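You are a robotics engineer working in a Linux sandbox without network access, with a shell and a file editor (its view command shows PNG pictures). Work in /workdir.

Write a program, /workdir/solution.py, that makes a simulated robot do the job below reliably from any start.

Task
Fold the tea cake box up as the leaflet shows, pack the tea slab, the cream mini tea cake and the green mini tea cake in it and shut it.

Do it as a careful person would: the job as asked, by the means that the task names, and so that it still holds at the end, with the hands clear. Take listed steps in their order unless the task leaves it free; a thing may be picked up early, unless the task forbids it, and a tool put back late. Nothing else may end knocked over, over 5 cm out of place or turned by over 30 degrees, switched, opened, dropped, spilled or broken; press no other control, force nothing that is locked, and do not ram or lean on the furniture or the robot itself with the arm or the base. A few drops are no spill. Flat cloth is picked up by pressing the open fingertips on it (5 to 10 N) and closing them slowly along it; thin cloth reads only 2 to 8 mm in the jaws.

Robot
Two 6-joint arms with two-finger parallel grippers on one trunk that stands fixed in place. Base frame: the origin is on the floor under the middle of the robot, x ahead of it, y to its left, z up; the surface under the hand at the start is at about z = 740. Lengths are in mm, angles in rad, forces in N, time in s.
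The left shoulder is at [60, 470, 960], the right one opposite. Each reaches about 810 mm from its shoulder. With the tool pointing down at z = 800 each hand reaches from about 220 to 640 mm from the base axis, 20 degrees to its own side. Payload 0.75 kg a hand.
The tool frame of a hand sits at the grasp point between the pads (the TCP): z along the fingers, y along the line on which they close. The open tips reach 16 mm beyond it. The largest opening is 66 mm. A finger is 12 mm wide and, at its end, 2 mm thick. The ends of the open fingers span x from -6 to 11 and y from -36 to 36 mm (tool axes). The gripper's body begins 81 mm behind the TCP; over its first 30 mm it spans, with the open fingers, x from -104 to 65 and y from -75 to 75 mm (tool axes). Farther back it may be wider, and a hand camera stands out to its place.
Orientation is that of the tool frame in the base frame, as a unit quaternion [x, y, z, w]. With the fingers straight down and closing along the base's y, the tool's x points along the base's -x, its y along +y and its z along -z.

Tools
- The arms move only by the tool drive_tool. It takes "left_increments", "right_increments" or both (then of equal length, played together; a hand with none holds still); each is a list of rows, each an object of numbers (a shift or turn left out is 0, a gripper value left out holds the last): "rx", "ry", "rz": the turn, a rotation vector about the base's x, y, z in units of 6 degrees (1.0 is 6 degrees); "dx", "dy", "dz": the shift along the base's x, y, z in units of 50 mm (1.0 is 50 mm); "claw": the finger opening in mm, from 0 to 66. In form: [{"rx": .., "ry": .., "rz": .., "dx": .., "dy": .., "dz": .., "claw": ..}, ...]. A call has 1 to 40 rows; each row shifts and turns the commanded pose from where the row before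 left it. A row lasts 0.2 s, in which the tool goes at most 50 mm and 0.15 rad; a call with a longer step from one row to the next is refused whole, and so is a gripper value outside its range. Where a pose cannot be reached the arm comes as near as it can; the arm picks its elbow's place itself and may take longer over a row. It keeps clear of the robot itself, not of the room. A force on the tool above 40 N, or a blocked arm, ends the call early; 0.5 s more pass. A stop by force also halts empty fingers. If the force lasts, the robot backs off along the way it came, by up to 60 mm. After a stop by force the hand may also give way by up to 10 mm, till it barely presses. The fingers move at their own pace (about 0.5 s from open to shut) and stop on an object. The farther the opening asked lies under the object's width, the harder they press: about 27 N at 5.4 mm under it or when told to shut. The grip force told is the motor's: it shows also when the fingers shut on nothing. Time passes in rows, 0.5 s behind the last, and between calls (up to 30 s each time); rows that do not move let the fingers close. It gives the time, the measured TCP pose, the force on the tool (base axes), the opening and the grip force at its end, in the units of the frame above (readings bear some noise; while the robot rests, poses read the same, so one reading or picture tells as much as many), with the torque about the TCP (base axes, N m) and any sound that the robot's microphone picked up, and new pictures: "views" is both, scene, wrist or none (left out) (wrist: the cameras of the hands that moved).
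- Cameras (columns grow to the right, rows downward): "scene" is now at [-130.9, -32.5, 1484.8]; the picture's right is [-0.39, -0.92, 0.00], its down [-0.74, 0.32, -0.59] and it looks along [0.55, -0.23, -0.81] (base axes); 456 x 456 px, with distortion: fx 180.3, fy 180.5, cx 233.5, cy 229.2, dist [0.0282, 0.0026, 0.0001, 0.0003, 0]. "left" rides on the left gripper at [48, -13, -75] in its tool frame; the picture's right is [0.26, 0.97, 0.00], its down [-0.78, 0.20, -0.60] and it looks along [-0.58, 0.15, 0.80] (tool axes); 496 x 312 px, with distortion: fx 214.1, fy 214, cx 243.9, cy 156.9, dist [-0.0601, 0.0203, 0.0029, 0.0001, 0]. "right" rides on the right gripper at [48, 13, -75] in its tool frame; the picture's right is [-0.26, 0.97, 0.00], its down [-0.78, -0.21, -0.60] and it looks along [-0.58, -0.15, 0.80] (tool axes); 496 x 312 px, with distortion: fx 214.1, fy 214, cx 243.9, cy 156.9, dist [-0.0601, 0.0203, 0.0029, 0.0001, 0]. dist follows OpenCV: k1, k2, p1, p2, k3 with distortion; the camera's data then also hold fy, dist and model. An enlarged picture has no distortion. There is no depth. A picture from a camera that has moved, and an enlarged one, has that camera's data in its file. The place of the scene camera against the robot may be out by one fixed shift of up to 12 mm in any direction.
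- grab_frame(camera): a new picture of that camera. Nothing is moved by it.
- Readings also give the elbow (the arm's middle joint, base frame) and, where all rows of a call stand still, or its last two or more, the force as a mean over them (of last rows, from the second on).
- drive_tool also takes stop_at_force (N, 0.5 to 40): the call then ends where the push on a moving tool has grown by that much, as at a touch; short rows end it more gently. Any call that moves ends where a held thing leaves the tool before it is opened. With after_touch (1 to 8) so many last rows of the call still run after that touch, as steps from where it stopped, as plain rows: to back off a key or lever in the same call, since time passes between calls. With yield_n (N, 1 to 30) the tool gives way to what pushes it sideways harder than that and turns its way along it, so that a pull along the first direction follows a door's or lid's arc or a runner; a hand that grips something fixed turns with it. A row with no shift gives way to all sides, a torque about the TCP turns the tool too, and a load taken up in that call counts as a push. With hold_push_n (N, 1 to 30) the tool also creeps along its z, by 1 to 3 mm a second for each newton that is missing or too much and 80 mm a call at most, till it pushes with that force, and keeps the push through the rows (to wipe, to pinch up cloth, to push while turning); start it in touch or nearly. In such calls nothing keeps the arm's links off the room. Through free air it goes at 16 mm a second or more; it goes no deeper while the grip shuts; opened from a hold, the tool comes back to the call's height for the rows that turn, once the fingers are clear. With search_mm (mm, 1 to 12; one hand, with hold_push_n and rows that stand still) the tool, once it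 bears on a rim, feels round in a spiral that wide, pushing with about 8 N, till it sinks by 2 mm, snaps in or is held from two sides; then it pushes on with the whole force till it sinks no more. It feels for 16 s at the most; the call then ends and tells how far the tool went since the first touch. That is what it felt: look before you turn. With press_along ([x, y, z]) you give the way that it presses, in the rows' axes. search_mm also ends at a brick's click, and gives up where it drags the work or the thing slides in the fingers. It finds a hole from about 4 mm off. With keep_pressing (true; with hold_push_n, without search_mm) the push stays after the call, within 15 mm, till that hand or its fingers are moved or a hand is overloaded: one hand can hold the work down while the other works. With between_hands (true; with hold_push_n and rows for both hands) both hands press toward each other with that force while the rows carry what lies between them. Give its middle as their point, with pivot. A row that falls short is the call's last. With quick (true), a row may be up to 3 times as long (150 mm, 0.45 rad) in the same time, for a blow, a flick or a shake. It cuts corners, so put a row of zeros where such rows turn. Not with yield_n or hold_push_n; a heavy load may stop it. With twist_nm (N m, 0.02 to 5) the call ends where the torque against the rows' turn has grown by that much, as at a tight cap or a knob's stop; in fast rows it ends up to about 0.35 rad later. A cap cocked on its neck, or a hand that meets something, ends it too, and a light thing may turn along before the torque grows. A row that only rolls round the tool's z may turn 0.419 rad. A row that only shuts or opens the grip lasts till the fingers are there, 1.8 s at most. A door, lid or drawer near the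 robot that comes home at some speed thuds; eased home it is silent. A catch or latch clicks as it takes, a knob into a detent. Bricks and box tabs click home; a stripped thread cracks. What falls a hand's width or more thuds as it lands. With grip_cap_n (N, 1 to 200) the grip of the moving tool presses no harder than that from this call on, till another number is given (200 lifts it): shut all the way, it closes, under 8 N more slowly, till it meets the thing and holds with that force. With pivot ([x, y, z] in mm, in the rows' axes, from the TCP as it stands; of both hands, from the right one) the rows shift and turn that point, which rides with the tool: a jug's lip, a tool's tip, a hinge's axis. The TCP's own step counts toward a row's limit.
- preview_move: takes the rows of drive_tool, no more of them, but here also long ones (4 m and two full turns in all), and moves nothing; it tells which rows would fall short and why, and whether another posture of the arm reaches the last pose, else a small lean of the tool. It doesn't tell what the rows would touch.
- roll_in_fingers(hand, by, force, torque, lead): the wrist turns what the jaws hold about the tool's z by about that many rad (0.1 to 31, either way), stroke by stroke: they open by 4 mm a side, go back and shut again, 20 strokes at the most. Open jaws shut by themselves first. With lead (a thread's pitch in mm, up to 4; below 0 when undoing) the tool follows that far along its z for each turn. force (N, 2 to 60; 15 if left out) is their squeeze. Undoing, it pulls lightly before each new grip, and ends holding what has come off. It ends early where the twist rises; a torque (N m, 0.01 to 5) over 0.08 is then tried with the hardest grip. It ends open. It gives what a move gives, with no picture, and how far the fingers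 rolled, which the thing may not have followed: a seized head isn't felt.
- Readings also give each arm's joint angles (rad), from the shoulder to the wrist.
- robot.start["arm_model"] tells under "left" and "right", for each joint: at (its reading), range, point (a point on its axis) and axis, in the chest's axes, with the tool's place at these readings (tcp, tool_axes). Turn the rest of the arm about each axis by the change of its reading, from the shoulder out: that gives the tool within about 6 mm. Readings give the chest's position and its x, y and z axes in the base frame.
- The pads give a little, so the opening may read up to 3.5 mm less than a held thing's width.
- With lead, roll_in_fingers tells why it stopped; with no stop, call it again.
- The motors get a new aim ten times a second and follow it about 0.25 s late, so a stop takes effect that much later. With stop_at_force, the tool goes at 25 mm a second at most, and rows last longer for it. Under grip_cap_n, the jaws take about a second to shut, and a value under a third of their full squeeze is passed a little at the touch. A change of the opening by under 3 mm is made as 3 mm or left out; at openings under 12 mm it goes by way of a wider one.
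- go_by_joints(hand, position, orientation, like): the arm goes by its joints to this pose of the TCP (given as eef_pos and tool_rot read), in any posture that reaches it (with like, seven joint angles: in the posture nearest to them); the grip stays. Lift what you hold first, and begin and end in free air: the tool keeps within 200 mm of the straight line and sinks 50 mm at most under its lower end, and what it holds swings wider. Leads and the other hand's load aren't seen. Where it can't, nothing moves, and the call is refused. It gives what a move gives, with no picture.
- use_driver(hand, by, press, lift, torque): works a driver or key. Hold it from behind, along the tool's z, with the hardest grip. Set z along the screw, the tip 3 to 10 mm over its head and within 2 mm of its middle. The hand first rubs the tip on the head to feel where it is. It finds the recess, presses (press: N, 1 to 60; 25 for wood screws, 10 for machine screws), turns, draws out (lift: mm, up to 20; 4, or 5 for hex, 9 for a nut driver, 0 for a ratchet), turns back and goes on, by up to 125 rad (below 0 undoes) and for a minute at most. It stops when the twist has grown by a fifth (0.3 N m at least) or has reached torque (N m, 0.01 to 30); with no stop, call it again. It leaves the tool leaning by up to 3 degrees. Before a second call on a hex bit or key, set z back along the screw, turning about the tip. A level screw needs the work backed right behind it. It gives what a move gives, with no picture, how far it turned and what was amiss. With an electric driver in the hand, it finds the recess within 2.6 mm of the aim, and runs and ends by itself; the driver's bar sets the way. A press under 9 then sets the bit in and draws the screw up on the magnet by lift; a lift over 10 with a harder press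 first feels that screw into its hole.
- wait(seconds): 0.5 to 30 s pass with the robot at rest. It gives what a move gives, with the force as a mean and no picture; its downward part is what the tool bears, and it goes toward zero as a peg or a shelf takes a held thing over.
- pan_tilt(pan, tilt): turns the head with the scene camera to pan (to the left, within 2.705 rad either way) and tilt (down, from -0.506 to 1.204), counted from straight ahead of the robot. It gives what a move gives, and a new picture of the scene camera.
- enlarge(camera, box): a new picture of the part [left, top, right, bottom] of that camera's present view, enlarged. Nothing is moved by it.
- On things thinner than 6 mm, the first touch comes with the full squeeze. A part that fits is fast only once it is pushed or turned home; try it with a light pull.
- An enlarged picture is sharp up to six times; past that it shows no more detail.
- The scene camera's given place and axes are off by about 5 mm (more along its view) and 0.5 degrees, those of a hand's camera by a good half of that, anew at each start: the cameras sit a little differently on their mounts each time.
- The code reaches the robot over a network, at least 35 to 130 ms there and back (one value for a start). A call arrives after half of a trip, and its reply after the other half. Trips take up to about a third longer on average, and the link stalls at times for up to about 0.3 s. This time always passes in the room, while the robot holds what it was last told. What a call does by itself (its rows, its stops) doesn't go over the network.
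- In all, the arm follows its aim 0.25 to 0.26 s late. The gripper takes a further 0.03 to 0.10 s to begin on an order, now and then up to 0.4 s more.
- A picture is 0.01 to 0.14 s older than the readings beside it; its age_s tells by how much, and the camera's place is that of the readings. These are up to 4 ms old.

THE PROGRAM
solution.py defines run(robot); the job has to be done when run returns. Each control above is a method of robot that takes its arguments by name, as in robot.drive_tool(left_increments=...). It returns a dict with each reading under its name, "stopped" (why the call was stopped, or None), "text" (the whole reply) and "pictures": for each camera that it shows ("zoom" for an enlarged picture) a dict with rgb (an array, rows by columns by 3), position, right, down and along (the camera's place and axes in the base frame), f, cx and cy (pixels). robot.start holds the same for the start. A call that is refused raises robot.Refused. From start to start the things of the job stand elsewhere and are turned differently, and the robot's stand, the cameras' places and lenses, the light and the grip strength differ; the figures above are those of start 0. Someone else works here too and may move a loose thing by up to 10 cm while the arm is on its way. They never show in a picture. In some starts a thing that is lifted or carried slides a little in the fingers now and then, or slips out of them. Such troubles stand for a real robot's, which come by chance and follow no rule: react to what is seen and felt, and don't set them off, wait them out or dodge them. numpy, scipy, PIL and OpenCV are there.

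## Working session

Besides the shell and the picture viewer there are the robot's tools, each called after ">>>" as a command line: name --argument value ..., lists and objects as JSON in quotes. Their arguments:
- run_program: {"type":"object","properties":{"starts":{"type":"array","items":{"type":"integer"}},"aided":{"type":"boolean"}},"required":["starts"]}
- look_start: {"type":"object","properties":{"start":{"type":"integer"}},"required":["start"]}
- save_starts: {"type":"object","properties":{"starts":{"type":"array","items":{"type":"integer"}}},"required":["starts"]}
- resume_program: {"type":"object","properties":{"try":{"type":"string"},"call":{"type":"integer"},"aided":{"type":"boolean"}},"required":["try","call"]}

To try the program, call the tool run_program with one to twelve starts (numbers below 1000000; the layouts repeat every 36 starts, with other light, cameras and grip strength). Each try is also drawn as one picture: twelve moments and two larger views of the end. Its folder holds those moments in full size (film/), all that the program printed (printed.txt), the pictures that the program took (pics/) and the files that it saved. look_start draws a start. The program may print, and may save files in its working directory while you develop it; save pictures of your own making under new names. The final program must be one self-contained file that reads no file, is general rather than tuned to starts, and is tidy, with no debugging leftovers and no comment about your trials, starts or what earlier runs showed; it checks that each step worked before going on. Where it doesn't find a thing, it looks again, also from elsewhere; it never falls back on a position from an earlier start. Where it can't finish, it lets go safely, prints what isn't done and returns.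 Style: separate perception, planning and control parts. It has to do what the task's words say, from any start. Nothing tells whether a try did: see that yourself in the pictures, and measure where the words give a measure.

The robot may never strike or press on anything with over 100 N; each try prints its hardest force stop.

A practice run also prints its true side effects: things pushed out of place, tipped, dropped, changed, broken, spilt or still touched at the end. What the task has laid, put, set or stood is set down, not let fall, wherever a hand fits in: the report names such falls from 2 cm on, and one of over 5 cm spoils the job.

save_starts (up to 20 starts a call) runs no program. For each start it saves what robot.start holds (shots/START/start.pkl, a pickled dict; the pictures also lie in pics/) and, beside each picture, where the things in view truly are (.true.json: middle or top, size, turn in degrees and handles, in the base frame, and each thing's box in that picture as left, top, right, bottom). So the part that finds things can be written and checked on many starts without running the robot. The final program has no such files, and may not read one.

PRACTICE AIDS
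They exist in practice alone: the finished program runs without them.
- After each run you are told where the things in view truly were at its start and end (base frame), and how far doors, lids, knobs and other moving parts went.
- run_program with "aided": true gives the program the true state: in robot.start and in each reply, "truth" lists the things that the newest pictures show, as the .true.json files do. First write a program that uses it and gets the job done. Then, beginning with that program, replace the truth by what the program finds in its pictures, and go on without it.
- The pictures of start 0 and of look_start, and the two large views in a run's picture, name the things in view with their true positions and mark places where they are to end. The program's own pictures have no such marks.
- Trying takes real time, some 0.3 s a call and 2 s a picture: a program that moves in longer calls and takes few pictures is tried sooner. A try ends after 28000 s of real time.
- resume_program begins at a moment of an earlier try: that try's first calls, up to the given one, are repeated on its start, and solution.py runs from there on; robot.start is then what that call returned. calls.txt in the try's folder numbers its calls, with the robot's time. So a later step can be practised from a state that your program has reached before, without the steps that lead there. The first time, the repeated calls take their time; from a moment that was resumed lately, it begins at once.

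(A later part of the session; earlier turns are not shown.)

```bash
cd /workdir && for f in e29 e30 e16 e20 e21 e22 e23; do echo "#### $f"; cat dev/$f.py; done
```

```text
#### e29
def shut(s):
    d, L, R, g, W = s.d, s.L, s.R, s.g, s.W
    B = vec(-66.5, 1.4); ray = lambda b: vec(-cosd(b), sind(b)); P = lambda v: W(0, *v); Rb = g.Rb; V = lambda v: Rb @ vec(0, *v)
    I = vec(52.5, 53.3)
    L.tip = vec(2.5, 0, 16); L.swing(P(I + vec(0, 50)), Rb @ attitude(0, -90, 45), claw=0); L.line(P(I + vec(0, 10))); L.line(P(I - vec(0, 2)), pace=3)
    L.shift(0 * X, force=V((-1, -12)), rows=3); g.rep(L, 'hold')
    R.tip = vec(2.5, 0, 16); att = lambda lean: Rb @ attitude(0, 90, lean)
    lean = lambda b: max(28 - b, -13)
    flap = lambda b: (P(B + 174 * ray(b) + 17 * ray(90 - lean(b))), att(lean(b)))
    p, rot = flap(0); R.swing(p - 70 * rot[:, 2], rot, claw=34); R.line(p); R.shift(0 * X, claw=0, rows=7); d.go(grip_cap_n=15); g.rep(R, 'flap')
    for b in range(3, 73, 3): R.to(*flap(b))
    g.rep(R, 'raised')
    for b in range(67, 31, -5): R.to(*flap(b))
    R.shift(0 * X, claw=50, rows=4); R.shift(40 * Z); g.rep(R, 'let go')
    def under(b, r=150):
        lean = np.interp(b, [55, 90], [62, 36]); slope = np.radians(max(0, 90 - (lean - 23) - b))
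        return P(B + r * ray(b) + (2 + 25 * np.tan(slope)) * ray(b - 90)), att(lean)
    R.line(P((-285, 180)), att(15), claw=0); R.line(*under(27, 200)); R.line(*under(27)); g.rep(R, 'under')
    for b in range(30, 91, 5): R.to(*under(b), force=V(1.5 * ray(b + 90)))
    g.rep(R, f'bw{b}')
    H = vec(-66.5, 51.9)
    def lid(lam, F, brace=0, r=None):
        upper = H + (r or np.interp(lam, [5, 45, 59, 60, 90], [98, 56, 46, 57, 61])) * ray(90 + lam) + 2 * ray(lam)
        lean = np.interp(lam, [60, 75, 90], [36, 23, 9]); gap = np.interp(lam, [10, 35], [0, 64])
        R.to(P(upper - gap / 2 * vec(cosd(lean), sind(lean))), att(lean), force=V(F * ray(lam + 180) + vec(brace, 0)), claw=gap * 66 / 64)
    for A in (range(0, 31, 5), range(33, 58, 3)):
        for lam in A: lid(lam, 2 + lam / 30)
        g.rep(R, f'lid{lam}')
    for r in (46, 49, 52, 55, 57): lid(60, 4, r=r)
    g.rep(R, 'braced')
    C = lambda lam: H + 123 * ray(90 + lam)
    on = lambda lam, phi, r=29: P(C(lam) + r * ray(90 + lam + phi) + 2.5 * ray(lam + phi))
    L.shift(0 * X, force=0 * X, rows=2); L.line(P((74, 66))); L.line(P((88, 105))); L.line(on(60, 40)); d.go()
    for A in (range(48, 81, 8), range(85, 110, 4)):
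        for phi in A:
            F = np.interp(phi, [55, 109], [0, 4.5]); L.to(on(60, phi), force=V(F * ray(180 + 60 + phi))); lid(60, 4, F * .7)
        g.rep(L, f'flap {phi}'); g.rep(R)
    g.zoom(W(0, 30, 60), 35)
    for lam in range(62, 73, 2): lid(lam, 4, 3.2); L.to(on(lam, 109))
    g.rep(R, 'down'); g.rep(L)
    for lam in (74, 76, 78): lid(lam, 5, 3.2); L.to(P((53.5, 60)), force=V((-4.5, -1)))
    g.rep(R, 'down'); g.zoom(W(0, 30, 60), 35)
    for k in (.66, .33, 0): L.to(P((53.5 + 8 * (1 - k), 61)), force=V((-4.5 * k, 0))); lid(78, 5, 3.2 * k)
    L.shift(V((25, 8)), pace=8); g.rep(L, 'off')
    for lam in range(80, 91, 2): lid(lam, 7)
    R.shift(0 * X, force=-12 * Z, rows=3); g.rep(R, 'shut'); s.park(L)
    R.shift(0 * X, force=0 * X, rows=2); R.shift(vec(0, -3, 8), pace=2); g.rep(R, 'eased'); R.shift(vec(0, -10, 50)); s.park(R); g.rep(R, 'away')
    s.d.reading = s.d.robot.wait(seconds=20)
def run(robot):
    o = Ops(robot); d, L, R, g, W = o.d, o.L, o.R, o.g, o.W
    shut(o); g.zoom(W(0, 0, 20), 35); print(g.state(True))
#### e30
def run(robot):
    o = Ops(robot); d, L, R, g, W = o.d, o.L, o.R, o.g, o.W
    o.park(L, 0); o.park(R, 0); d.go(); g.zoom(vec(400, 50, 740), 60)
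    log = [dict(truth=robot.start['truth'])]
    def shot(H, tag):
        g.wrist(H); log.append(dict(n=g.n - 1, h=H.name, tag=tag, q=H.read_q, drag=H.drag, force=H.force, opening=H.opening, truth=d.reading.get('truth')))
    c = g.c
    for H, side in ((L, 1), (R, -1)):
        H.tip = vec(2.5, 0, 16); f = 90 * side; x = min(c[0], 420); y = c[1] - 50
        for tag, p, rot, claw in (('a', (x, y - 30 * side, 130), attitude(f, -f, 28), 66), ('b', (x, y - 60 * side, 100), attitude(f, -f, 10), 0), ('c', (x + 70, y - 60 * side, 70), attitude(f, -f, 30), 30),
                                  ('d', (x - 70, y - 60 * side, 70), attitude(f, -f, 24), 66), ('e', (x - 50, y + 50 * side, 110), attitude(0, -f, 10), 66), ('f', (x - 50, y - 20 * side, 110), attitude(0, -f, 45), 0),
                                  ('g', (x + 10, y + 40 * side, 110), attitude(180 if side < 0 else 140, 0, 20), 66), ('h', (x - 20, y + 100 * side, 120), attitude(-f, -f, 10), 66), ('a', (x, y - 30 * side, 130), attitude(f, -f, 28), 66)):
            p = vec(*p) + TABLE * Z
            for k in range(8):
                try: H.solve(p, rot); break
                except Trouble: p = p + vec(-10, 20 * side, 0)
            else: print('skip', tag); continue
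            H.swing(p, rot, claw=claw); H.shift(0 * X, rows=3); shot(H, tag)
        try:
            H.swing(vec(x, max(y - 40 * side, -20) if side > 0 else min(y + 40, 60), 800), attitude(f, -f, 28)); H.shift(-45 * Z); shot(H, 'low'); H.shift(-12 * Z, pace=3); H.shift(0 * Z, force=-18 * Z, rows=3); shot(H, 'press')
            H.shift(0 * Z, force=0 * Z, rows=2); H.shift(40 * Z)
        except Trouble as e: print(e)
        o.park(H); d.go()
    pickle.dump(log, open('cal.pkl', 'wb'))
#### e16
def run(robot):
    o = Ops(robot); d, L, R, g, W = o.d, o.L, o.R, o.g, o.W
    o.park(L, 0); o.park(R, 0); d.go()
    o.hold(L, 0, 20, F=7); o.drag(L, vec(38, -42, 0)); L.shift(0 * Z, force=-18 * Z, rows=2)
    o.crease(R, L, 'NS', (-96.5, -35), -X, 50.5, turnd(Y, -10) @ attitude(-90, 90, 24), vec(-2.5, -31.5, 16), 66, 4.5, 10, 6)
    o.park(R); d.go(); o.drag(L, -66 * X); o.lift(L)
    o.hold(R, 0, -20)
    o.crease(L, R, 'FS', (96.5, 35), X, 50.5, turnd(Y, 10) @ attitude(90, -90, 24), vec(-2.5, -31.5, 16), 66, 4.5, 10, 6)
    o.park(L); d.go(); o.lift(R, 60)
    o.hold(L, 0, 95, F=12)
    o.ear(R, 1, -1, 25); o.ear(R, -1, -1, 0); o.park(R); d.go(); o.lift(L, 60)
    o.hold(R, 0, -110, F=12)
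    o.ear(L, 1, 1, 15, nudge=True); o.ear(L, -1, 1, 0, nudge=True); o.park(L); d.go(); o.lift(R, 60)
    g.zoom(W(0, 0, 20))
#### e20
def run(robot):
    o = Ops(robot); d, L, R, g, W = o.d, o.L, o.R, o.g, o.W
    o.lift(L, 90); o.carry(380, 115, 0); o.park(L); o.hold(L, 0, -142, high=90)
    o.crease(R, L, 'Fw', (92.7, -193), X, 41.8, turnd(Y, 10) @ attitude(-90, 90, 24), vec(-2.5, 31.5, 16), 66, 4.5, 10, 6, depth=10)
    o.park(R); d.go()
    o.crease(R, L, 'flap', (0, -240), -Y, 41, attitude(0, 90, 20), vec(2.5, -12.5, 16), 28, 7.5, 15, 7, depth=10, top=120)
    o.park(R); d.go(); o.lift(L, 90)
    g.zoom(W(0, -80, 20), 55)
#### e21
def run(robot):
    o = Ops(robot); d, L, R, g, W = o.d, o.L, o.R, o.g, o.W
    r = 41; u = -g.Rb[:, 1]; ray = lambda a: u * cosd(a) + Z * sind(a)
    for side, lean in ((0, 0), (0, 6), (0, 12), (0, 20), (15, 0), (15, 10), (15, 20)):
        out = []
        rot = g.Rb @ turnd(X, lean) @ turnd(Y, -side) @ attitude(0)
        R.tip = vec(7.5 if side else 2.5, -12.5, 16)
        for F in (3, 5, 7):
            g.take(d.reading); h = W(0, -240, 0)
            if F == 3: R.swing(h + u * (r + 8) + 50 * Z, rot, claw=28)
            R.line(h + u * (r + 8) + 10 * Z); R.line(h + u * (r + 8) - 3 * Z, pace=3); R.shift(0 * Z, force=-4 * Z, rows=2); d.go()
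            h[2] = R.where()[0][2]
            R.line(h + u * (r + 8), force=-2 * Z); R.line(h + u * (r - 1), force=-3 * u - 1.5 * Z, rows=4); R.line(h + u * r, force=-F * u, rows=3); d.go(); g.take(d.reading)
            a0 = g.ang['flap']; k = h + u * ((R.where()[0] - h) @ u - r)
            for a in (2, 4, 6, 8): R.to(k + r * ray(a), force=-F * u + .55 * a * Z)
            d.go(); g.take(d.reading); v = R.where()[0] - k
            out.append(f"F{F}: {a0:.0f}>{g.ang['flap']:.0f} ({v @ u - r:.0f},{v[2]:.0f})")
            R.line(k + (r + 10) * ray(8), force=0 * Z, rows=2); R.line(h + u * (r + 10) + 10 * Z)
        R.shift(40 * Z)
        print(side, lean, *out, g.state())
#### e22
def run(robot):
    o = Ops(robot); d, L, R, g, W = o.d, o.L, o.R, o.g, o.W
    o.crease(R, L, 'flap', (0, -240), -Y, 41, attitude(0, 90, 9), vec(2.5, -16, 16), 35, 7, 8, 5, depth=10, top=120)
    o.park(R); d.go(); o.lift(L, 90); o.carry(400, 50, 0); o.park(L); d.go()
    o.put((384, -277), attitude(160, -20, 20), (0, -37), attitude(180, 0, 20), 46, 9)
    o.put((490, -294), attitude(-90, 90, 28), (39, 16), attitude(-90, 90, 28), 56, 6)
    o.put((350, -437), attitude(0, 180, 28), (-39, 16), attitude(-90, 90, 28), 56, 6)
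    o.park(R); d.go(); g.zoom(W(0, -40, 20), 55)
    o.shut(); g.zoom(W(0, 0, 20)); print(g.state(True))
#### e23
def run(robot):
    o = Ops(robot); d, L, R, g, W = o.d, o.L, o.R, o.g, o.W
    Rb = g.Rb
    L.tip = vec(-2.5, 0, 16); L.swing(W(0, 75, 100), Rb @ attitude(90, -90, 45), claw=20); L.line(W(0, 66.5, 62)); L.line(W(0, 66.5, 53), pace=3)
    L.shift(0 * X, force=Rb @ vec(0, -3, -12), rows=3); g.rep(L, 'hold')
    o.ear2(R, 1, -1, 32); o.ear2(R, -1, -1, 10); o.park(R); d.go(); o.lift(L, 40)
    g.zoom(W(0, -40, 20), 55)
    o.put((384, -277), attitude(160, -20, 20), (0, -37), attitude(180, 0, 20), 46, 9)
    o.put((490, -294), attitude(-90, 90, 28), (39, 16), attitude(-90, 90, 28), 56, 6)
    o.put((350, -437), attitude(0, 180, 28), (-39, 16), attitude(-90, 90, 28), 56, 6)
    o.park(R); d.go(); g.zoom(W(0, -40, 20), 55)
    o.shut(); g.zoom(W(0, 0, 20)); print(g.state(True))
```

```bash
cd /workdir && for f in e13 e14 e15 e17 e18 e19; do echo "#### $f"; cat dev/$f.py; done; cat dev/b.sh dev/dbg.py dev/dry.py dev/lib.py dev/body.py
```

```text
#### e13
def run(robot):
    o = Ops(robot); d, L, R, g, W = o.d, o.L, o.R, o.g, o.W
    o.park(L, 0); o.park(R, 0); d.go()
    o.hold(L, 0, 20, F=7); o.drag(L, vec(30, -20, 0)); L.shift(0 * Z, force=-18 * Z, rows=2)
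    o.crease(R, L, 'NS', (-96.5, -35), -X, 50.5, turnd(Y, -10) @ attitude(-90, 90, 24), vec(-2.5, -31.5, 16), 66, 4.5, 10, 6, top=148)
    o.park(R); d.go(); o.drag(L, -55 * X); o.lift(L)
    o.hold(R, 0, -20)
    o.crease(L, R, 'FS', (96.5, 35), X, 50.5, turnd(Y, 10) @ attitude(90, -90, 24), vec(-2.5, -31.5, 16), 66, 4.5, 10, 6, top=148)
    o.park(L); d.go()
    R.shift(0 * X, force=(0, 0, 0)); R.shift(30 * Z); o.hold(R, 0, -90, F=12, high=30)
    o.ear(L, 1, 1, 15); o.ear(L, -1, 1, 0); o.park(L); d.go(); o.lift(R, 60)
    o.hold(L, 0, 95, F=12)
    o.ear(R, 1, -1, 25); o.ear(R, -1, -1, 0); o.park(R); d.go(); o.lift(L, 60)
    g.zoom(W(0, 0, 20))
#### e14
def run(robot):
    o = Ops(robot); d, L, R, g, W = o.d, o.L, o.R, o.g, o.W
    o.hold(R, 0, -10, F=7, high=120, claw=40); o.drag(R, vec(-12, -15, 0)); R.shift(0 * X, force=(0, 0, 0), rows=2); R.shift(25 * Z)
    o.hold(R, 5, 82, rot=attitude(-90, 75, 34), claw=0, high=25)
    def between():
        R.shift(0 * X, force=(0, 0, 0), rows=2); R.shift(vec(0, -10, 20)); o.hold(R, 0, -15, high=25, claw=40)
    o.crease(L, R, 'inn', (0, 119), Y, 53, attitude(0, -90, 20), vec(2.5, 12.5, 16), 28, 6, 12, 5, first=45, between=between)
    g.zoom(W(0, 60, 20))
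#### e15
def run(robot):
    o = Ops(robot, 'right'); d, L, R, g, W = o.d, o.L, o.R, o.g, o.W; o.hold(R, 0, -12, high=25, claw=20)
    L.tip = vec(2.5, 0, 16); att = lambda lean: g.Rb @ attitude(0, -90, lean)
    L.line(W(0, 121, 70), att(4), claw=45); L.line(W(0, 121, 32), att(0)); L.shift(0 * X, claw=0, rows=4); g.rep(L, 'grip')
    for phi in range(5, 51, 5):
        L.to(W(0, 66.5 + 57 * cosd(phi) - 30 * sind(4), 1.4 + 57 * sind(phi) + 30), att(0), force=5 * Z)
    g.rep(L, 'lifted')
    L.line(W(0, 114, 58), force=(0, 0, 0)); L.shift(0 * X, claw=66, rows=3); g.rep(L, 'let go')
    R.shift(0 * X, force=(0, 0, 0), rows=2); R.shift(12 * Z); o.hold(R, 0, -50, high=15, claw=20)
    at = lambda phi, r: vec(66.5 + r * cosd(phi) + 1.4 * sind(phi), 1.4 + r * sind(phi))
    reach = lambda lean: 63 * vec(-cosd(lean), sind(lean))
    for O, lean in ((vec(142, 40), 10), (vec(135, 6), 30), (at(8, 50), 30)): o.jaws(L, O, O + reach(lean))
    for A in ((20, 30, 40, 50), (60, 70), (80, 90)):
        for phi in A:
            O = at(phi, np.interp(phi, [10, 50], [50, 42])); o.jaws(L, O, O + reach(np.interp(phi, [50, 90], [30, 45])), force=4 * (Z * cosd(phi) - g.Rb[:, 1] * sind(phi)))
        g.rep(L, f'raise{phi}')
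    g.zoom(W(0, 60, 20))
    for A in ((55, 70, 90), (105, 120), (135, 150), (165, 178)):
        for th in A:
            O = vec(68, np.interp(th, [55, 120, 180], [43, 32, 20])); I = vec(63, 56) + np.interp(th, [55, 90], [48, 36]) * vec(-sind(th), cosd(th)) + 1.4 * vec(cosd(th), sind(th))
            o.jaws(L, O, I, force=(0, 0, 0), rows=2)
        g.rep(L, f'roll{th}')
    L.shift(0 * X, claw=0, rows=4); g.rep(L, 'pinch'); print(L.opening); g.zoom(W(0, 60, 20))
    L.shift(0 * X, claw=30, rows=3); g.rep(L, 'open'); L.shift(60 * Z); g.rep(L, 'up'); g.zoom(W(0, 60, 20))
#### e17
def run(robot):
    o = Ops(robot); d, L, R, g, W = o.d, o.L, o.R, o.g, o.W
    o.double(); o.roll(); o.park(L); d.go(); o.lift(R, 70); g.zoom(W(0, 0, 20))
#### e18
def run(robot):
    o = Ops(robot); d, L, R, g, W = o.d, o.L, o.R, o.g, o.W
    L.tip = vec(2.5, 0, 16); R.tip = vec(-2.5, 0, 16)
    o.tuck(); o.park(L); d.go(); o.lift(R, 70); g.zoom(W(0, 0, 20))
#### e19
def run(robot):
    o = Ops(robot); d, L, R, g, W = o.d, o.L, o.R, o.g, o.W
    R.claw = 0
    def rep(H, tag):
        g.rep(H, tag); print('     L', d.reading['left_opening'], d.reading['left_gripper_force'], [k for k in d.reading if not k.startswith(('left_', 'right_', 'chest'))])
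    L.shift(0 * X, claw=0, rows=4); d.go(grip_cap_n=200); rep(L, 'pinch')
    L.shift(0 * X, claw=30, rows=4); rep(L, 'open')
    R.shift(0 * X, force=-36 * Z, rows=3); rep(R, 'more')
    R.shift(0 * X, force=0 * Z, rows=2); R.shift(20 * Z); rep(R, 'up')
    print(g.state(True))
#!/bin/sh
# b.sh eN [RUN CALL]: build solution.py; with RUN CALL the controller state of that moment is embedded (for resume)
cd /workdir; cat dev/kin.py dev/body.py dev/con.py dev/dbg.py dev/ops.py dev/$1.py > solution.py
python3 - "$2" "$3" >> solution.py <<'E2'
import sys, pickle, glob
if not sys.argv[1]: print('RESUME = None'); sys.exit()
d=glob.glob(f'runs/{sys.argv[1]}_*')[0]
t=[float(l.split()[1]) for l in open(d+'/calls.txt') if l.split()[0]==sys.argv[2]][0]
st={e['h']:{k:list(map(float,e[k])) for k in ('q','sent','drag','force','tip') if k in e}|({'claw':e['claw']} if 'claw' in e else {}) for e in pickle.load(open(d+'/log.pkl','rb')) if e['t']<=t+.06}
print('RESUME =',st)
E2
import cv2, json, pickle
np.set_printoptions(precision=1, suppress=True, linewidth=170)
def save(name, pic):
    cv2.imwrite(name + '.png', cv2.cvtColor(pic['rgb'], cv2.COLOR_RGB2BGR))
    json.dump({k: (v.tolist() if hasattr(v, 'tolist') else v) for k, v in pic.items() if k != 'rgb'}, open(name + '.json', 'w'))
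SHORT = {'left side': 'FS', 'right side': 'NS', 'left front ear': 'Ffe', 'right front ear': 'Nfe', 'left back ear': 'Fbe', 'right back ear': 'Nbe', 'front wall': 'fw', 'wall top': 'top', 'inner wall': 'inn', 'back wall': 'bw', 'lid': 'lid', 'left lid wing': 'Fw', 'right lid wing': 'Nw', 'lid flap': 'flap'}
class Dbg:
    def __init__(s, d):
        s.d = d; s.robot = d.robot; s.n = 0; s.last = {}; s.ang = {}; s.pic = d.reading.get('pictures', {}).get('scene'); s.c = None; s.calls = 0
        s.take(d.reading)
    def take(s, r):
        for t in r.get('truth') or []:
            if t['name'] == 'tea cake box': s.c = vec(*t['centre'][:2], TABLE); s.yaw = (t['yaw'] % 360) - 180; s.tilt = t['tilt']; s.Rb = turnd(Z, s.yaw)
            elif 'now' in t and t['name'][13:] in SHORT: s.ang[SHORT[t['name'][13:]]] = t['now']
    def state(s, all=False):
        s.take(s.d.reading)
        now = dict(s.ang, box=(*s.c[:2].astype(int).tolist(), s.yaw, s.tilt))
        o = ' '.join(f'{k}={v}' for k, v in now.items() if all or (v != s.last.get(k) if k == 'box' else abs(v - s.last.get(k, 0)) > .6))
            if k == 'box' or abs(v - s.last.get(k, 0)) > .6: s.last[k] = v
        snd, s.d.sounds = s.d.sounds, ''
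        return o + (' SOUND ' + snd if snd else '')
    def rep(s, H, tag=''):
        s.d.go(); st = s.state()
        print(tag, H.name[0], s.Rb.T @ (H.where()[0] - s.c), 'e', s.Rb.T @ (H.where()[0] - H.aim()[0]), 'F', np.round(s.d.reading[H.name + '_force']).astype(int), st)
    def head(s, pan=0.15, tilt=0.95):
        r = s.robot.pan_tilt(pan=pan, tilt=tilt); s.pic = r['pictures']['scene']; s.take(r)
    def zoom(s, P, w=45):
        s.d.go()
        p = s.pic; d = np.array(P) - p['position']; z = d @ p['along']
        u, v = p['cx'] + p['f'] * (d @ p['right']) / z, p['cy'] + p['f'] * (d @ p['down']) / z
        r = s.robot.enlarge(camera='scene', box=[int(u - w), int(v - w), int(u + w), int(v + w)]); save(f'z{s.n:02d}', r['pictures']['zoom']); s.n += 1; s.take(r)
    def wrist(s, H):
        s.d.go()
        r = s.robot.grab_frame(camera=H.name); save(f'z{s.n:02d}', r['pictures'][H.name]); s.n += 1; s.take(r)

def tcp(H, q):
    p, r = H.pose_at(q); return p - r @ H.tip, r
LOG = []
_step, _go = Hand.step, Driver.go
def step(self, q, force=None, claw=None):
    n = len(self.path); _step(self, q, force, claw)
    self.claw = claw if claw is not None else getattr(self, 'claw', 66)
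    self.trace = getattr(self, 'trace', []) + [(q, self.claw)] * (len(self.path) - n)
def go(self, **o):
    T = [getattr(h, 'trace', []) or [(h.q, getattr(h, 'claw', 66))] for h in self.hands]
    if any(h.path for h in self.hands):
        m = [1e3, 1e3, 1e3, 1e3]
        for i in range(max(map(len, T))):
            S = [t[min(i, len(t) - 1)] for t in T]
            B = [Body(h.kin.side, c) for h, (q, c) in zip(self.hands, S)]; P = [tcp(h, q) for h, (q, c) in zip(self.hands, S)]
            pts = [b.placed(p) for b, p in zip(B, P)]; A = np.vstack(pts)
            m[0] = min(m[0], B[0].gap(P[0], pts[1]), B[1].gap(P[1], pts[0]))
            m[1] = min(m[1], np.maximum(A[:, 0] - 185, A[:, 2] - 833).min())
            m[2] = min(m[2], *[np.degrees(abs(q[4])) for h, (q, c) in zip(self.hands, S) if h.path])
            m[3] = min(m[3], *[p[b.points[:, 2] < -69][:, 2].min() - TABLE for p, b in zip(pts, B)])
        w = [f'{n}={v:.0f}' for n, v, lim in zip(('hands', 'plate', 'J5', 'low'), m, (20, 12, 15, 25)) if v < lim]
        if w: print('   near:', *w)
    for h in self.hands: h.trace = []
    moved = [h for h in self.hands if h.path]
    _go(self, **o)
    LOG.extend(dict(h=h.name, q=h.q, sent=h.sent, read=h.read_q, drag=h.drag, force=h.force, tip=h.tip, claw=getattr(h, 'claw', 66), t=self.reading.get('time')) for h in self.hands)
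    pickle.dump(LOG, open('log.pkl', 'wb'))
Hand.step, Driver.go = step, go
# dry run with a perfect kinematic robot: checks reach, clearances, code errors
import sys, pickle, json, glob, os; sys.path.insert(0,'/workdir')
import solution as S, numpy as np
from scipy.spatial.transform import Rotation as Rot
os.makedirs('/tmp/dry',exist_ok=True); os.chdir('/tmp/dry')
class Fake:
    class Refused(Exception): pass
    def __init__(s,n,box=None):
        s.start=pickle.load(open(f'/workdir/shots/{n}/start.pkl','rb')); s.t=0
        d=json.load(open(f'/workdir/shots/{n}/pics/000_scene.true.json')); s.start['truth']=d if isinstance(d,list) else d.get('things',d)
        if box:
            for t in s.start['truth']:
                if t['name']=='tea cake box': t['centre'][:2]=box[:2]; t['yaw']=180+box[2]
        if '-p' in sys.argv:
            for h,g in (('left',1),('right',-1)):
                R=S.attitude(90*g,-90*g,10); p=S.vec(380,240*g,945)
                s.start[h+'_eef_pos']=p; s.start[h+'_tool_rot']=Rot.from_matrix(R).as_quat(); s.start[h+'_joint angles']=np.insert(S.Kinematics(g).inverse(p,R)[0],2,0)
        s.r=dict(s.start,stopped=None); s.calls=0
        for h in ('left','right'): s.r[h+'_joint angles']=np.array(s.r[h+'_joint angles'],float)
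    def drive_tool(s,**k):
        s.calls+=1; s.r=dict(s.r)
        for h,g in (('left',1),('right',-1)):
            rows=k.get(h+'_increments') or []
            p=np.array(s.r[h+'_eef_pos'],float); R=Rot.from_quat(s.r[h+'_tool_rot']); q=s.r[h+'_joint angles'][S.Hand.JOINTS]
            for w in rows:
                p=p+50*np.array([w.get(a,0) for a in ('dx','dy','dz')]); R=Rot.from_rotvec(np.radians(6)*np.array([w.get(a,0) for a in ('rx','ry','rz')]))*R
                q=S.Kinematics(g).inverse(p,R.as_matrix(),q)[0]
                if 'claw' in w: s.r[h+'_opening']=w['claw']
            s.r[h+'_eef_pos']=p; s.r[h+'_tool_rot']=R.as_quat(); s.r[h+'_joint angles']=np.insert(q,2,0)
            if rows: n=len(rows)
        s.t+=n*.2+.6; return s.r
    def pan_tilt(s,**k): return s.r
    def wait(s,**k): return s.r
    def grab_frame(s,**k): return s.r
    def enlarge(s,**k): return dict(s.r,pictures=dict(zoom=s.r['pictures']['scene']))
S.Hand.SLACK=S.Hand.SLACK*0; S.Kinematics.sag=lambda s,q:0*q; S.Hand.STIFFNESS=S.Hand.STIFFNESS*1e6
if hasattr(S,'Dbg') and '-v' not in sys.argv:
    S.Dbg.rep=lambda s,H,tag='':(s.d.go(),print(tag,end='; '))
if hasattr(S,'Ops'):
    _drag=S.Ops.drag
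    def drag(s,H,v):
        _drag(s,H,v)
        for t in f.start['truth']:
            if t['name']=='tea cake box': t['centre'][:2]=t['centre'][:2]+v[:2]
        s.g.take(f.start)
    S.Ops.drag=drag
    def fake(s,x,y,yaw):
        for t in f.start['truth']:
            if t['name']=='tea cake box': t['centre'][:2]=[x,y]; t['yaw']=180+yaw
        s.g.take(f.start)
    S.Ops.fake=fake
a=[v for v in sys.argv[1:] if v not in ('-v','-p')]
f=Fake(int(a[0]),[float(v) for v in a[1:]]); S.run(f); print('\ncalls',f.calls,'time',f.t)
import sys, json, pickle, glob, time
for n in sorted(glob.glob('/workdir/src/[a-e]_*.py')): exec(compile(open(n).read(),n,'exec'))
np.set_printoptions(precision=1, suppress=True, linewidth=170)
def load(f):
    d=json.load(open(f+'.json')); d['rgb']=cv2.cvtColor(cv2.imread(f+'.png'),cv2.COLOR_BGR2RGB); return d
OFF={'':(0,0),' lid':(0,-178.5),' back wall':(0,-91.75),' front wall':(0,92),' wall top':(0,120.5),' left side':(121.75,0),' right side':(-121.75,0),' lid flap':(0,-260.5),' left lid wing':(110.6,-180.7),' right lid wing':(-110.6,-180.7),' right back ear':(-122,-91),' left back ear':(122,-91),' right front ear':(-122,92.5),' left front ear':(122,92.5)}
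def true_flat(truth):
    A=[];B=[]
    for t in truth:
        k=t['name'][12:]
        if t['name'].startswith('tea cake box') and k in OFF: A.append(OFF[k]);B.append(t['centre'][:2])
    A=np.array(A);B=np.array(B);a=A-A.mean(0);b=B-B.mean(0)
    yaw=np.degrees(np.arctan2((a[:,0]*b[:,1]-a[:,1]*b[:,0]).sum(),(a*b).sum())); R=turnd(Z,yaw)[:2,:2]
    return vec(*(B.mean(0)-R@A.mean(0)),yaw)
def overlay(rgb,cam,box,k=2):
    o=BoxOutline(cam,box); im=cv2.resize(np.uint8(rgb)[...,::-1],None,fx=k,fy=k,interpolation=cv2.INTER_CUBIC)
    for u,r in zip(o.pixels(cam,box),o.rim): cv2.circle(im,tuple(np.round((u+.5)*k-.5).astype(int).tolist()),1,(0,255,0) if r else (255,0,0),-1)
    return im

class Body:
    """The room that a hand takes up, as blocks in its tool frame."""

    def __init__(self, side, opening=66.0):
        half = opening / 2
        blocks = [(-20, 30, -75, 75, -104, -75), (-116, -38, -22, 22, -138, -93), (-40, 36, -36, 36, -225, -104),
                  (36, 64, -13 * side - 12, -13 * side + 12, -94, -70)]
        for x0, x1, inner, outer, z0, z1 in ((-7, 10, -1, 5, 4, 16), (-13, 13, 0, 11, -11, 4), (-21, 17, 1, 20, -32, -11),
                                             (-27, 24, 3, 26, -75, -32)):
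            blocks += [(x0, x1, half + inner, half + outer, z0, z1), (x0, x1, -half - outer, -half - inner, z0, z1)]
        blocks = np.array(blocks, float)
        self.low, self.high = blocks[:, ::2], blocks[:, 1::2]
        points = []
        for low, high in zip(self.low, self.high):
            axes = [np.linspace(a, b, 2 + int((b - a) / 25)) for a, b in zip(low, high)]
            points.append(np.stack(np.meshgrid(*axes), -1).reshape(-1, 3))
        self.points = np.vstack(points)

    def gap(self, pose, points):
        """Least distance from the hand at `pose` (TCP, axes) to the points."""
        local = ((points - pose[0]) @ pose[1])[:, None]
        over = np.maximum(self.low - local, local - self.high)
        return (np.linalg.norm(np.maximum(over, 0), axis=2) + np.minimum(over.max(2), 0)).min()

    def placed(self, pose):
        return self.points @ pose[1].T + pose[0]
```

```bash
cd /workdir && ls runs; ls runs/032*; ls runs/033*; cat runs/032*/printed.txt | tail -30; cat runs/033*/printed.txt; cat runs/026*/printed.txt | tail -40
```

```text
002_start5
003_start5
004_start5
005_start5
006_start5
007_start5
008_start5
009_start5
010_start5
011_start5
012_start5
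013_start5
014_start5
015_start5
016_start5
017_start5
018_start11
018_start2
018_start9
019_start5
020_start5
021_start5
022_start5
023_start5
024_start5
025_start5
026_start5
027_start5
028_start5
029_start5
030_start5
031_start5
032_start5
033_start5
034_start5
035_start5
036_start5
037_start5
038_start5
039_start5
040_start5
041_start5
042_start5
043_start5
044_start5
045_start5
046_start2
046_start3
046_start4
046_start5
046_start6
047_start5
calls.txt
film
film.png
log.pkl
pics
printed.txt
solution.py
z00.json
z00.png
z01.json
z01.png
calls.txt
film
film.png
log.pkl
pics
printed.txt
solution.py
z00.json
z00.png
z01.json
z01.png
over r [-84.5  59.5  56.4] e [-2.5 -0.5 -1.6] F [-1 -4  2] top=49.4
     L 15.5 3.1
   near: hands=7
press 10 r [-84.2  59.5  55.7] e [-2.2  0.5  0.7] F [ 2  7 12] inn=121.0 top=50.5 bw=-0.3
     L 15.2 1.8
   near: hands=7
press 15 r [-84.2  58.9  55.5] e [-2.2 -0.1  0.5] F [-2 -5 16] inn=118.6 top=53.7
     L 15.0 1.5
   near: hands=7
press 20 r [-84.2  58.8  55.2] e [-2.2 -0.2  0.2] F [ 2  1 20] inn=115.0 top=57.8
     L 14.8 0.4
   near: hands=7
press 25 r [-84.1  57.9  54.4] e [-2.1 -1.1 -0.6] F [-1 -4 24] inn=107.6 top=66.0
     L 14.8 0.5
   near: hands=7
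press 30 r [-84.1  57.6  53.9] e [-2.1 -1.4 -1.1] F [ 5 12 33] inn=104.4 top=69.3
     L 14.8 0.2
   near: hands=7
press 34 r [-84.1  57.5  53.9] e [-2.1 -1.5 -1.1] F [ 2  8 36] 
     L 14.8 0.3
   near: hands=7
press 38 r [-83.2  58.9  53.9] e [-2.3 -1.5 -1.1] F [-2 -7 38] box=(388, 61, 12.0, 0)
     L 14.8 0.2
   near: hands=7
open l [-2.3 63.8  6.3] e [-0.3  2.1 -2. ] F [ 0  0 -1] inn=103.7 top=69.9
     L 29.8 0.2
   near: hands=7
up r [ -76.1 -302.   186.9] e [ 0.3 -2.5 -3.1] F [5 4 0] fw=88.3 inn=102.0 top=50.6 NS=87.3 FS=87.3 box=(387, 69, 13.0, 0)
up l [ 10.   63.4 186.8] e [-0.3  0.7 -3.2] F [ 5 -4  0] fw=90.2 inn=120.8 top=46.8 bw=-3.6 lid=-1.9 box=(418, 189, 46.0, 38)
fw=90.2 inn=120.8 top=46.8 bw=-3.6 Nbe=86.6 Fbe=79.5 NS=87.5 FS=87.4 lid=-1.9 Nw=0.2 Fw=0.3 flap=0.0 Nfe=89.8 box=(418, 189, 46.0, 38)
   near: hands=-10
pinch8 l [-2.6 63.7  6.3] e [-0.6  2.  -2.1] F [ 3 -4  0] fw=90.5 inn=104.5 top=69.4 NS=88.3 FS=88.3 Nbe=86.8 Fbe=79.7 box=(388, 61, 12.0, 0)
     L 14.0 6.9
ngles: [1.253, 1.012, 0.0, 0.784, -0.234, 1.183, 2.361]
right_elbow: [148.9, -198.0, 1068.0]
left joints allow a turn about the tool's z of: [2.793, -2.094]
chest position: [-0.3, -0.1, 960.0]
chest axes: [[1.0, 0.0, 0.0003], [0.0, 1.0, 0.0001], [-0.0003, -0.0001, 1.0]]
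head pan, tilt: [0.15, 0.949]
   near: hands=-10
pinch15 l [-2.6 64.3  6.3] e [-0.6  2.5 -2.1] F [ 4 -2 -1] inn=106.2 top=68.7
     L 12.5 14.4
   near: hands=-10
pinch l [-3.9 66.3  6. ] e [-1.   3.6 -2.4] F [ 3 -3  0] inn=109.0 top=71.2 box=(388, 60, 11.0, 0)
     L 8.2 32.7
   near: hands=-10
open l [-3.7 66.2  6.1] e [-0.8  3.5 -2.3] F [ 2 -2 -1] inn=98.4 top=82.0 NS=88.9 FS=88.9
     L 30.2 0.1
   near: hands=-10
up r [ -64.7 -294.1  185.9] e [ 0.4 -1.1 -4.1] F [ 5  3 -1] fw=89.5 inn=97.8 top=81.3
up l [ 26.4 178.7 186.2] e [-0.1  0.4 -3.8] F [ 6 -3  0] 
fw=89.5 inn=97.8 top=81.3 NS=89.0 FS=89.0 Nbe=86.8 Fbe=79.6 bw=-0.1 lid=0.0 Nw=0.2 Fw=0.3 flap=0.0 box=(388, 60, 11.0, 0)
   r, th 44 150 open 29.8 F 14
   near: hands=-2
!! time: 245.1
left_eef_pos: [362.5, 113.2, 765.4]
left_tool_rot: [-0.06, 0.993, 0.104, -0.012]
left_force: [1.2, -3.0, -0.7]
left_torque: [-0.15, -0.18, 0.02]
left_opening: 22.2
left_gripper_force: 3.5
left_joint angles: [0.909, 0.792, 0.0, 1.37, -0.105, 1.168, 1.079]
left_elbow: [217.0, 268.0, 1128.1]
right_eef_pos: [377.0, -2.2, 759.0]
right_tool_rot: [0.642, 0.727, 0.161, -0.183]
right_force: [-0.6, -0.1, 2.4]
right_torque: [0.04, -0.07, 0.02]
right_opening: 20.0
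right_gripper_force: 0.0
right_joint angles: [0.85, 0.829, 0.0, 1.401, 0.613, 0.665, 1.854]
right_elbow: [232.9, -274.0, 1119.0]
le
Traceback (most recent call last):
  File "solution.py", line 470, in run
    o.tuck(); o.park(L); d.go(); o.lift(R, 70); g.zoom(W(0, 0, 20))
    ~~~~~~^^
  File "solution.py", line 463, in tuck
    pose(min(178, th + 12), F); g.rep(L, 'roll')
                                ~~~~~^^^^^^^^^^^
  File "solution.py", line 312, in rep
    s.d.go(); st = s.state()
    ~~~~~~^^
  File "solution.py", line 349, in go
    _go(self, **o)
    ~~~^^^^^^^^^^^
  File "solution.py", line 266, in go
    raise Trouble(f"a move was cut short ({reading['stopped']})")
<run_path>.Trouble: a move was cut short (stopped in row 2 (left hand): the held thing left the tool; the commanded pose is now the measured one)
```

```bash
cd /workdir && cat dev/con.py | sed -n 95,175p; cat runs/024*/printed.txt | head -90
```

```text
        self.path = self.path[count:] or [(self.sent, None)]
        self.commanded = self.read_q - self.kin.sag(self.read_q)
        self.path[:1] = self.bridge(self.commanded, *self.path[0])

    def to(self, point, rot=None, force=None, claw=None):
        self.step(self.solve(point, self.aim()[1] if rot is None else rot, self.q), force, claw)

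    def line(self, point, rot=None, pace=15.0, force=None, claw=None, rows=1):
        """Queue a straight move at `pace` mm a row; the push changes evenly on the way."""
        p0, r0 = self.aim()
        f0 = self.force
        f1 = f0 if force is None else np.array(force, float)
        spin = np.zeros(3) if rot is None else rotvec(rot @ r0.T)
        count = max(rows, int(max(np.linalg.norm(point - p0) / pace, np.linalg.norm(spin) / 0.09)) + 1)
        for t in np.arange(1, count + 1) / count:
            self.to(p0 + (point - p0) * t, from_rotvec(spin * t) @ r0, f0 + (f1 - f0) * t, claw)

    def shift(self, by, **how):
        self.line(self.aim()[0] + by, **how)

    def swing(self, point, rot, claw=None):
        """Queue a move through free air along a straight line in joint space."""
        q0, q1 = self.q, self.solve(point, rot)
        poses = [self.kin.forward(q0 + (q1 - q0) * t) for t in np.linspace(0, 1, 11)]
        count = 2 + int(10 * max(max(np.linalg.norm(a[0] - b[0]) / 35, np.linalg.norm(rotvec(a[1] @ b[1].T)) / 0.125)
                                 for a, b in zip(poses, poses[1:])))
        for t in np.arange(1, count + 1) / count:
            self.step(q0 + (q1 - q0) * t, np.zeros(3), claw)

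    def trim(self):
        """Queue rows that take out what is left between the planned and the measured joints."""
        q, error = self.q, self.q - self.read_q
        self.q = q - error * (abs(error) > 0.002)
        self.step(q)
        self.step(q)


class Driver:
    """Plays the rows that the hands have queued."""

    def __init__(self, robot):
        self.robot = robot
        self.reading = robot.start
        self.left, self.right = self.hands = [Hand(name, robot.start) for name in ('left', 'right')]
        self.sounds = ''

    def go(self, **options):
        while any(hand.path for hand in self.hands):
            count = min(40, max(len(hand.path) for hand in self.hands))
            rows = {hand.name + '_increments': hand.rows(count) for hand in self.hands if hand.path}
            self.reading = reading = self.robot.drive_tool(**rows, **options)
            self.sounds += ' '.join(line for line in reading['text'].splitlines() if re.search('click|thud|crack|sound|heard', line))
            for hand in self.hands:
                hand.note(reading)
            stop = reading['stopped'] or ''.join(str(value) for key, value in reading.items() if 'reach' in key)
            if 'held thing left' in stop:
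                print('   (held thing left)')
                for hand in self.hands:
                    hand.rejoin(int(re.search(r'row (\d+)', stop).group(1)) - 1)
            elif stop:
                print('!!', stop)
                for hand in self.hands:
                    hand.restart(reading)
                raise Trouble(f'a move was cut short ({stop})')
            else:
                for hand in self.hands:
                    hand.played(count)

    def settle(self, *hands):
        self.go()
        for hand in hands:
            hand.trim()
        self.go()


    def zero(self):
        """Find where the robot's commanded poses lie, by a small slow move there and back."""
        self.go()
        errors = []
        for sign in (1, -1):
            for hand in self.hands:
zero left [-1.5 -1.4  9.8  3.8 -7.  -1.5]
zero right [ 0.8  6.3 -2.5 -1.1  4.7  1.8]
hold l [ 2.7 19.8  2.4] e [ 2.7 -1.2 -0.6] F [0 1 8] box=(394, 103, -3.0, 0)
drag l [10.1 19.4  2.1] e [ 1.4  1.2 -0.9] F [-5  6  9] box=(424, 64, -1.0, 0)
down r [-157.7  -35.8    0.3] e [-2.7 -0.8  3.3] F [-3 -8 14] 
in 10 r [-142.2  -36.5    0.6] e [ 4.8 -1.5  0.3] F [-9  0  1] 
arc r [-138.8  -34.5   22.2] e [-1.8 -1.8 -3.4] F [-16  -4  -1] NS=25.8 box=(425, 64, 0.0, 0)
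   polar [50.5 25.6]
off r [-156.4  -32.8    0.9] e [ 0.2 -0.5  0.5] F [1 1 2] NS=7.6
in 6 r [-142.5  -34.7    0.8] e [ 6.  -2.3  0.5] F [-4 -1  1] 
push40 r [-125.4  -33.7   31.9] e [ 2.6 -0.9  1.4] F [-6 -2 -2] NS=50.6
push94 r [-91.2 -31.2  39.8] e [-1.8  2.3  2.9] F [-7 -6  3] NS=96.1
push170.0 r [-64.5 -26.4  23.8] e [-8.5  7.7 13.6] F [-10 -12  19] Nbe=-17.1 NS=143.7 Nfe=-17.1
flat r [-60.1 -27.4  17.1] e [-5.2  7.6 12.8] F [-5 -5 23] Nbe=-57.3 NS=155.8 Nfe=-57.3 box=(425, 64, -1.0, 0)
done r [-118.6  -33.7   96.3] e [ 0.8 -0.7 -1.1] F [ 0 -1 -4] Nbe=-35.3 NS=82.2 Nfe=-35.3 box=(425, 64, 0.0, 0)
drag l [ 0.5 25.1  2.3] e [-0.8  0.2 -0.7] F [ 3 -3  3] Nbe=-34.6 NS=81.5 Nfe=-33.1 box=(367, 57, 3.0, 0)
up l [ 22.9 180.  191.2] e [ 0.4 -2.   1.2] F [ 0  0 -4] 
hold r [ -0.3 -19.    3.3] e [-0.3  1.   0.3] F [ 1  0 19] 
down l [156.3  35.4  -0.7] e [1.3 0.4 2.3] F [-8  6 10] 
in 10 l [143.2  34.5   2.9] e [-2.8  0.4  3.6] F [5 6 0] FS=3.7 box=(368, 58, 3.0, 0)
arc l [136.8  33.6  26.2] e [-3.7  4.6  1.6] F [15  0 -1] FS=32.0 box=(365, 58, 5.0, 0)
   polar [48.1 34. ]
off l [160.   26.8   1. ] e [ 2.  -1.6  1.7] F [-8  5  3] FS=10.6
in 6 l [141.8  23.6   0.4] e [-8.2 -5.1  1.1] F [0 3 1] 
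push40 l [122.8  24.7  31.4] e [-4.7 -4.7  1.8] F [11 -5 -2] FS=54.2
push94 l [87.2 28.4 38. ] e [-1.8 -2.4  2.1] F [ 9 -5 -1] FS=102.8
push170.0 l [69.7 29.1 23.1] e [14.1 -2.9 13.9] F [ 5  0 14] Fbe=-8.4 FS=139.5 Ffe=-8.5
   near: hands=19
flat l [69.  28.9 18.9] e [13.9 -3.1 15.5] F [ 4  1 24] Fbe=-25.0 FS=146.2 Ffe=-25.0
done l [119.8  30.1  95.1] e [ 0.9  0.4 -1.3] F [-1  0 -3] Fbe=-11.2 FS=78.1 Ffe=-11.2
up r [ -10.8 -300.4  190.8] e [ 0.2 -2.2  0.8] F [6 2 1] 
hold l [ 1.1 95.4  2.5] e [ 2.  -0.7 -0.5] F [-3  5 19] box=(366, 57, 5.0, 0)
ear in r [145.4 -69.8  21.4] e [1.1 0.4 4.4] F [0 0 2] box=(366, 56, 5.0, 0)
ear43 r [ 63.2 -93.8  17.5] e [-2.8  2.6  0.5] F [ 6  5 -3] Fbe=56.7 FS=82.8
ear90 r [ 49.  -58.7  30.4] e [-3.1  3.3  2.4] F [-6 -7  2] Fbe=103.5 FS=76.4
ear140 r [ 67.9 -25.5  31.7] e [3.  0.5 3.7] F [-5 -6  2] Fbe=142.6 FS=69.2
ear160 r [ 81.5 -17.7  32.7] e [2.5 0.1 4.7] F [-8 -6  2] Fbe=157.5 FS=68.3
ear off r [ 55.  -42.8  73.4] e [ 1.  -0.7  0.4] F [-1  0 -3] Fbe=81.0
ear in r [-144.9  -69.3   19.9] e [-0.6  1.9  2.9] F [0 0 2] 
ear43 r [-65.2 -95.1  19.6] e [0.8 2.3 2.6] F [-5 -7  1] Nbe=57.0 NS=89.5 Fbe=80.1
ear90 r [-53.9 -59.   31.9] e [-1.9  4.   3.9] F [-4 -9  2] Nbe=115.1 NS=87.4 FS=69.0
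ear140 r [-68.8 -22.3  32. ] e [-4.1  4.7  4. ] F [-4 -9  2] Nbe=155.8 NS=86.4
ear160 r [-85.1 -13.8  30. ] e [-6.2  5.1  2. ] F [ 6 11  0] Nbe=170.8 NS=81.4
ear off r [-52.8 -43.9  72.7] e [ 1.1 -0.7 -0.3] F [ 0  0 -3] Nbe=87.4
up l [ 31.6 182.  190.9] e [ 1.6 -0.1  0.9] F [-1  0 -2] 
hold r [  -1.8 -108.7    3.4] e [-1.7  2.3  0.4] F [-5 -5 15] box=(366, 57, 5.0, 0)
ear in l [145.7  70.   20. ] e [ 1.4 -1.2  3. ] F [2 0 2] 
ear43 l [66.5 96.5 17.2] e [ 0.6 -0.8  0.2] F [ 6 -3 -3] FS=83.9 Ffe=49.6
ear90 l [51.6 61.5 29. ] e [-0.4 -1.5  1. ] F [-4  6  2] FS=76.8 Ffe=101.7
ear140 l [69.6 26.3 30.3] e [ 4.8 -0.7  2.3] F [-4  5  1] FS=69.8 Ffe=144.6
ear160 l [82.5 18.3 30.4] e [ 3.6 -0.5  2.4] F [-5  4  1] FS=64.4 Ffe=157.5
nudged l [97.3 13.3 31.7] e [ 1.3 -1.7 -0.3] F [ 8 -6 -2] FS=89.7 Ffe=80.9
ear off l [117.2  15.2  75.5] e [ 2.2  0.2 -0.5] F [-1  1 -4] FS=78.8
   near: plate=1
ear in l [-143.    67.7   18.1] e [ 1.3 -3.4  1.1] F [ 2 -1  2] 
   near: plate=4
ear43 l [-65.8  94.3  18.1] e [ 0.1 -3.1  1.1] F [-5  4  2] NS=92.0 Nfe=58.8
ear90 l [-55.9  76.4  26.6] e [-3.5  8.3 -1.4] F [-10  17   6] bw=3.5 Nfe=94.0 box=(368, 53, 6.0, 4)
ear140 l [-69.1  33.8  29.3] e [-3.1 -2.8  1.3] F [-3  6  3] bw=-0.0 NS=82.6 Nfe=156.3 box=(369, 50, 7.0, 0)
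ear160 l [-83.6  27.3  29.4] e [-3.3 -1.6  1.4] F [-3  5  2] NS=71.3 Nfe=164.6
nudged l [-94.9  24.6  34.4] e [ 2.6 -1.   2.4] F [-5  6  2] NS=89.0 Nfe=86.0
ear off l [-115.9   25.6   76.1] e [ 0.6 -0.7  0.1] F [ 0  1 -3] NS=83.2
up r [ -24.  -290.2  191.1] e [ 0.6 -0.1  1.1] F [ 6  3 -1] box=(369, 51, 7.0, 0)
```

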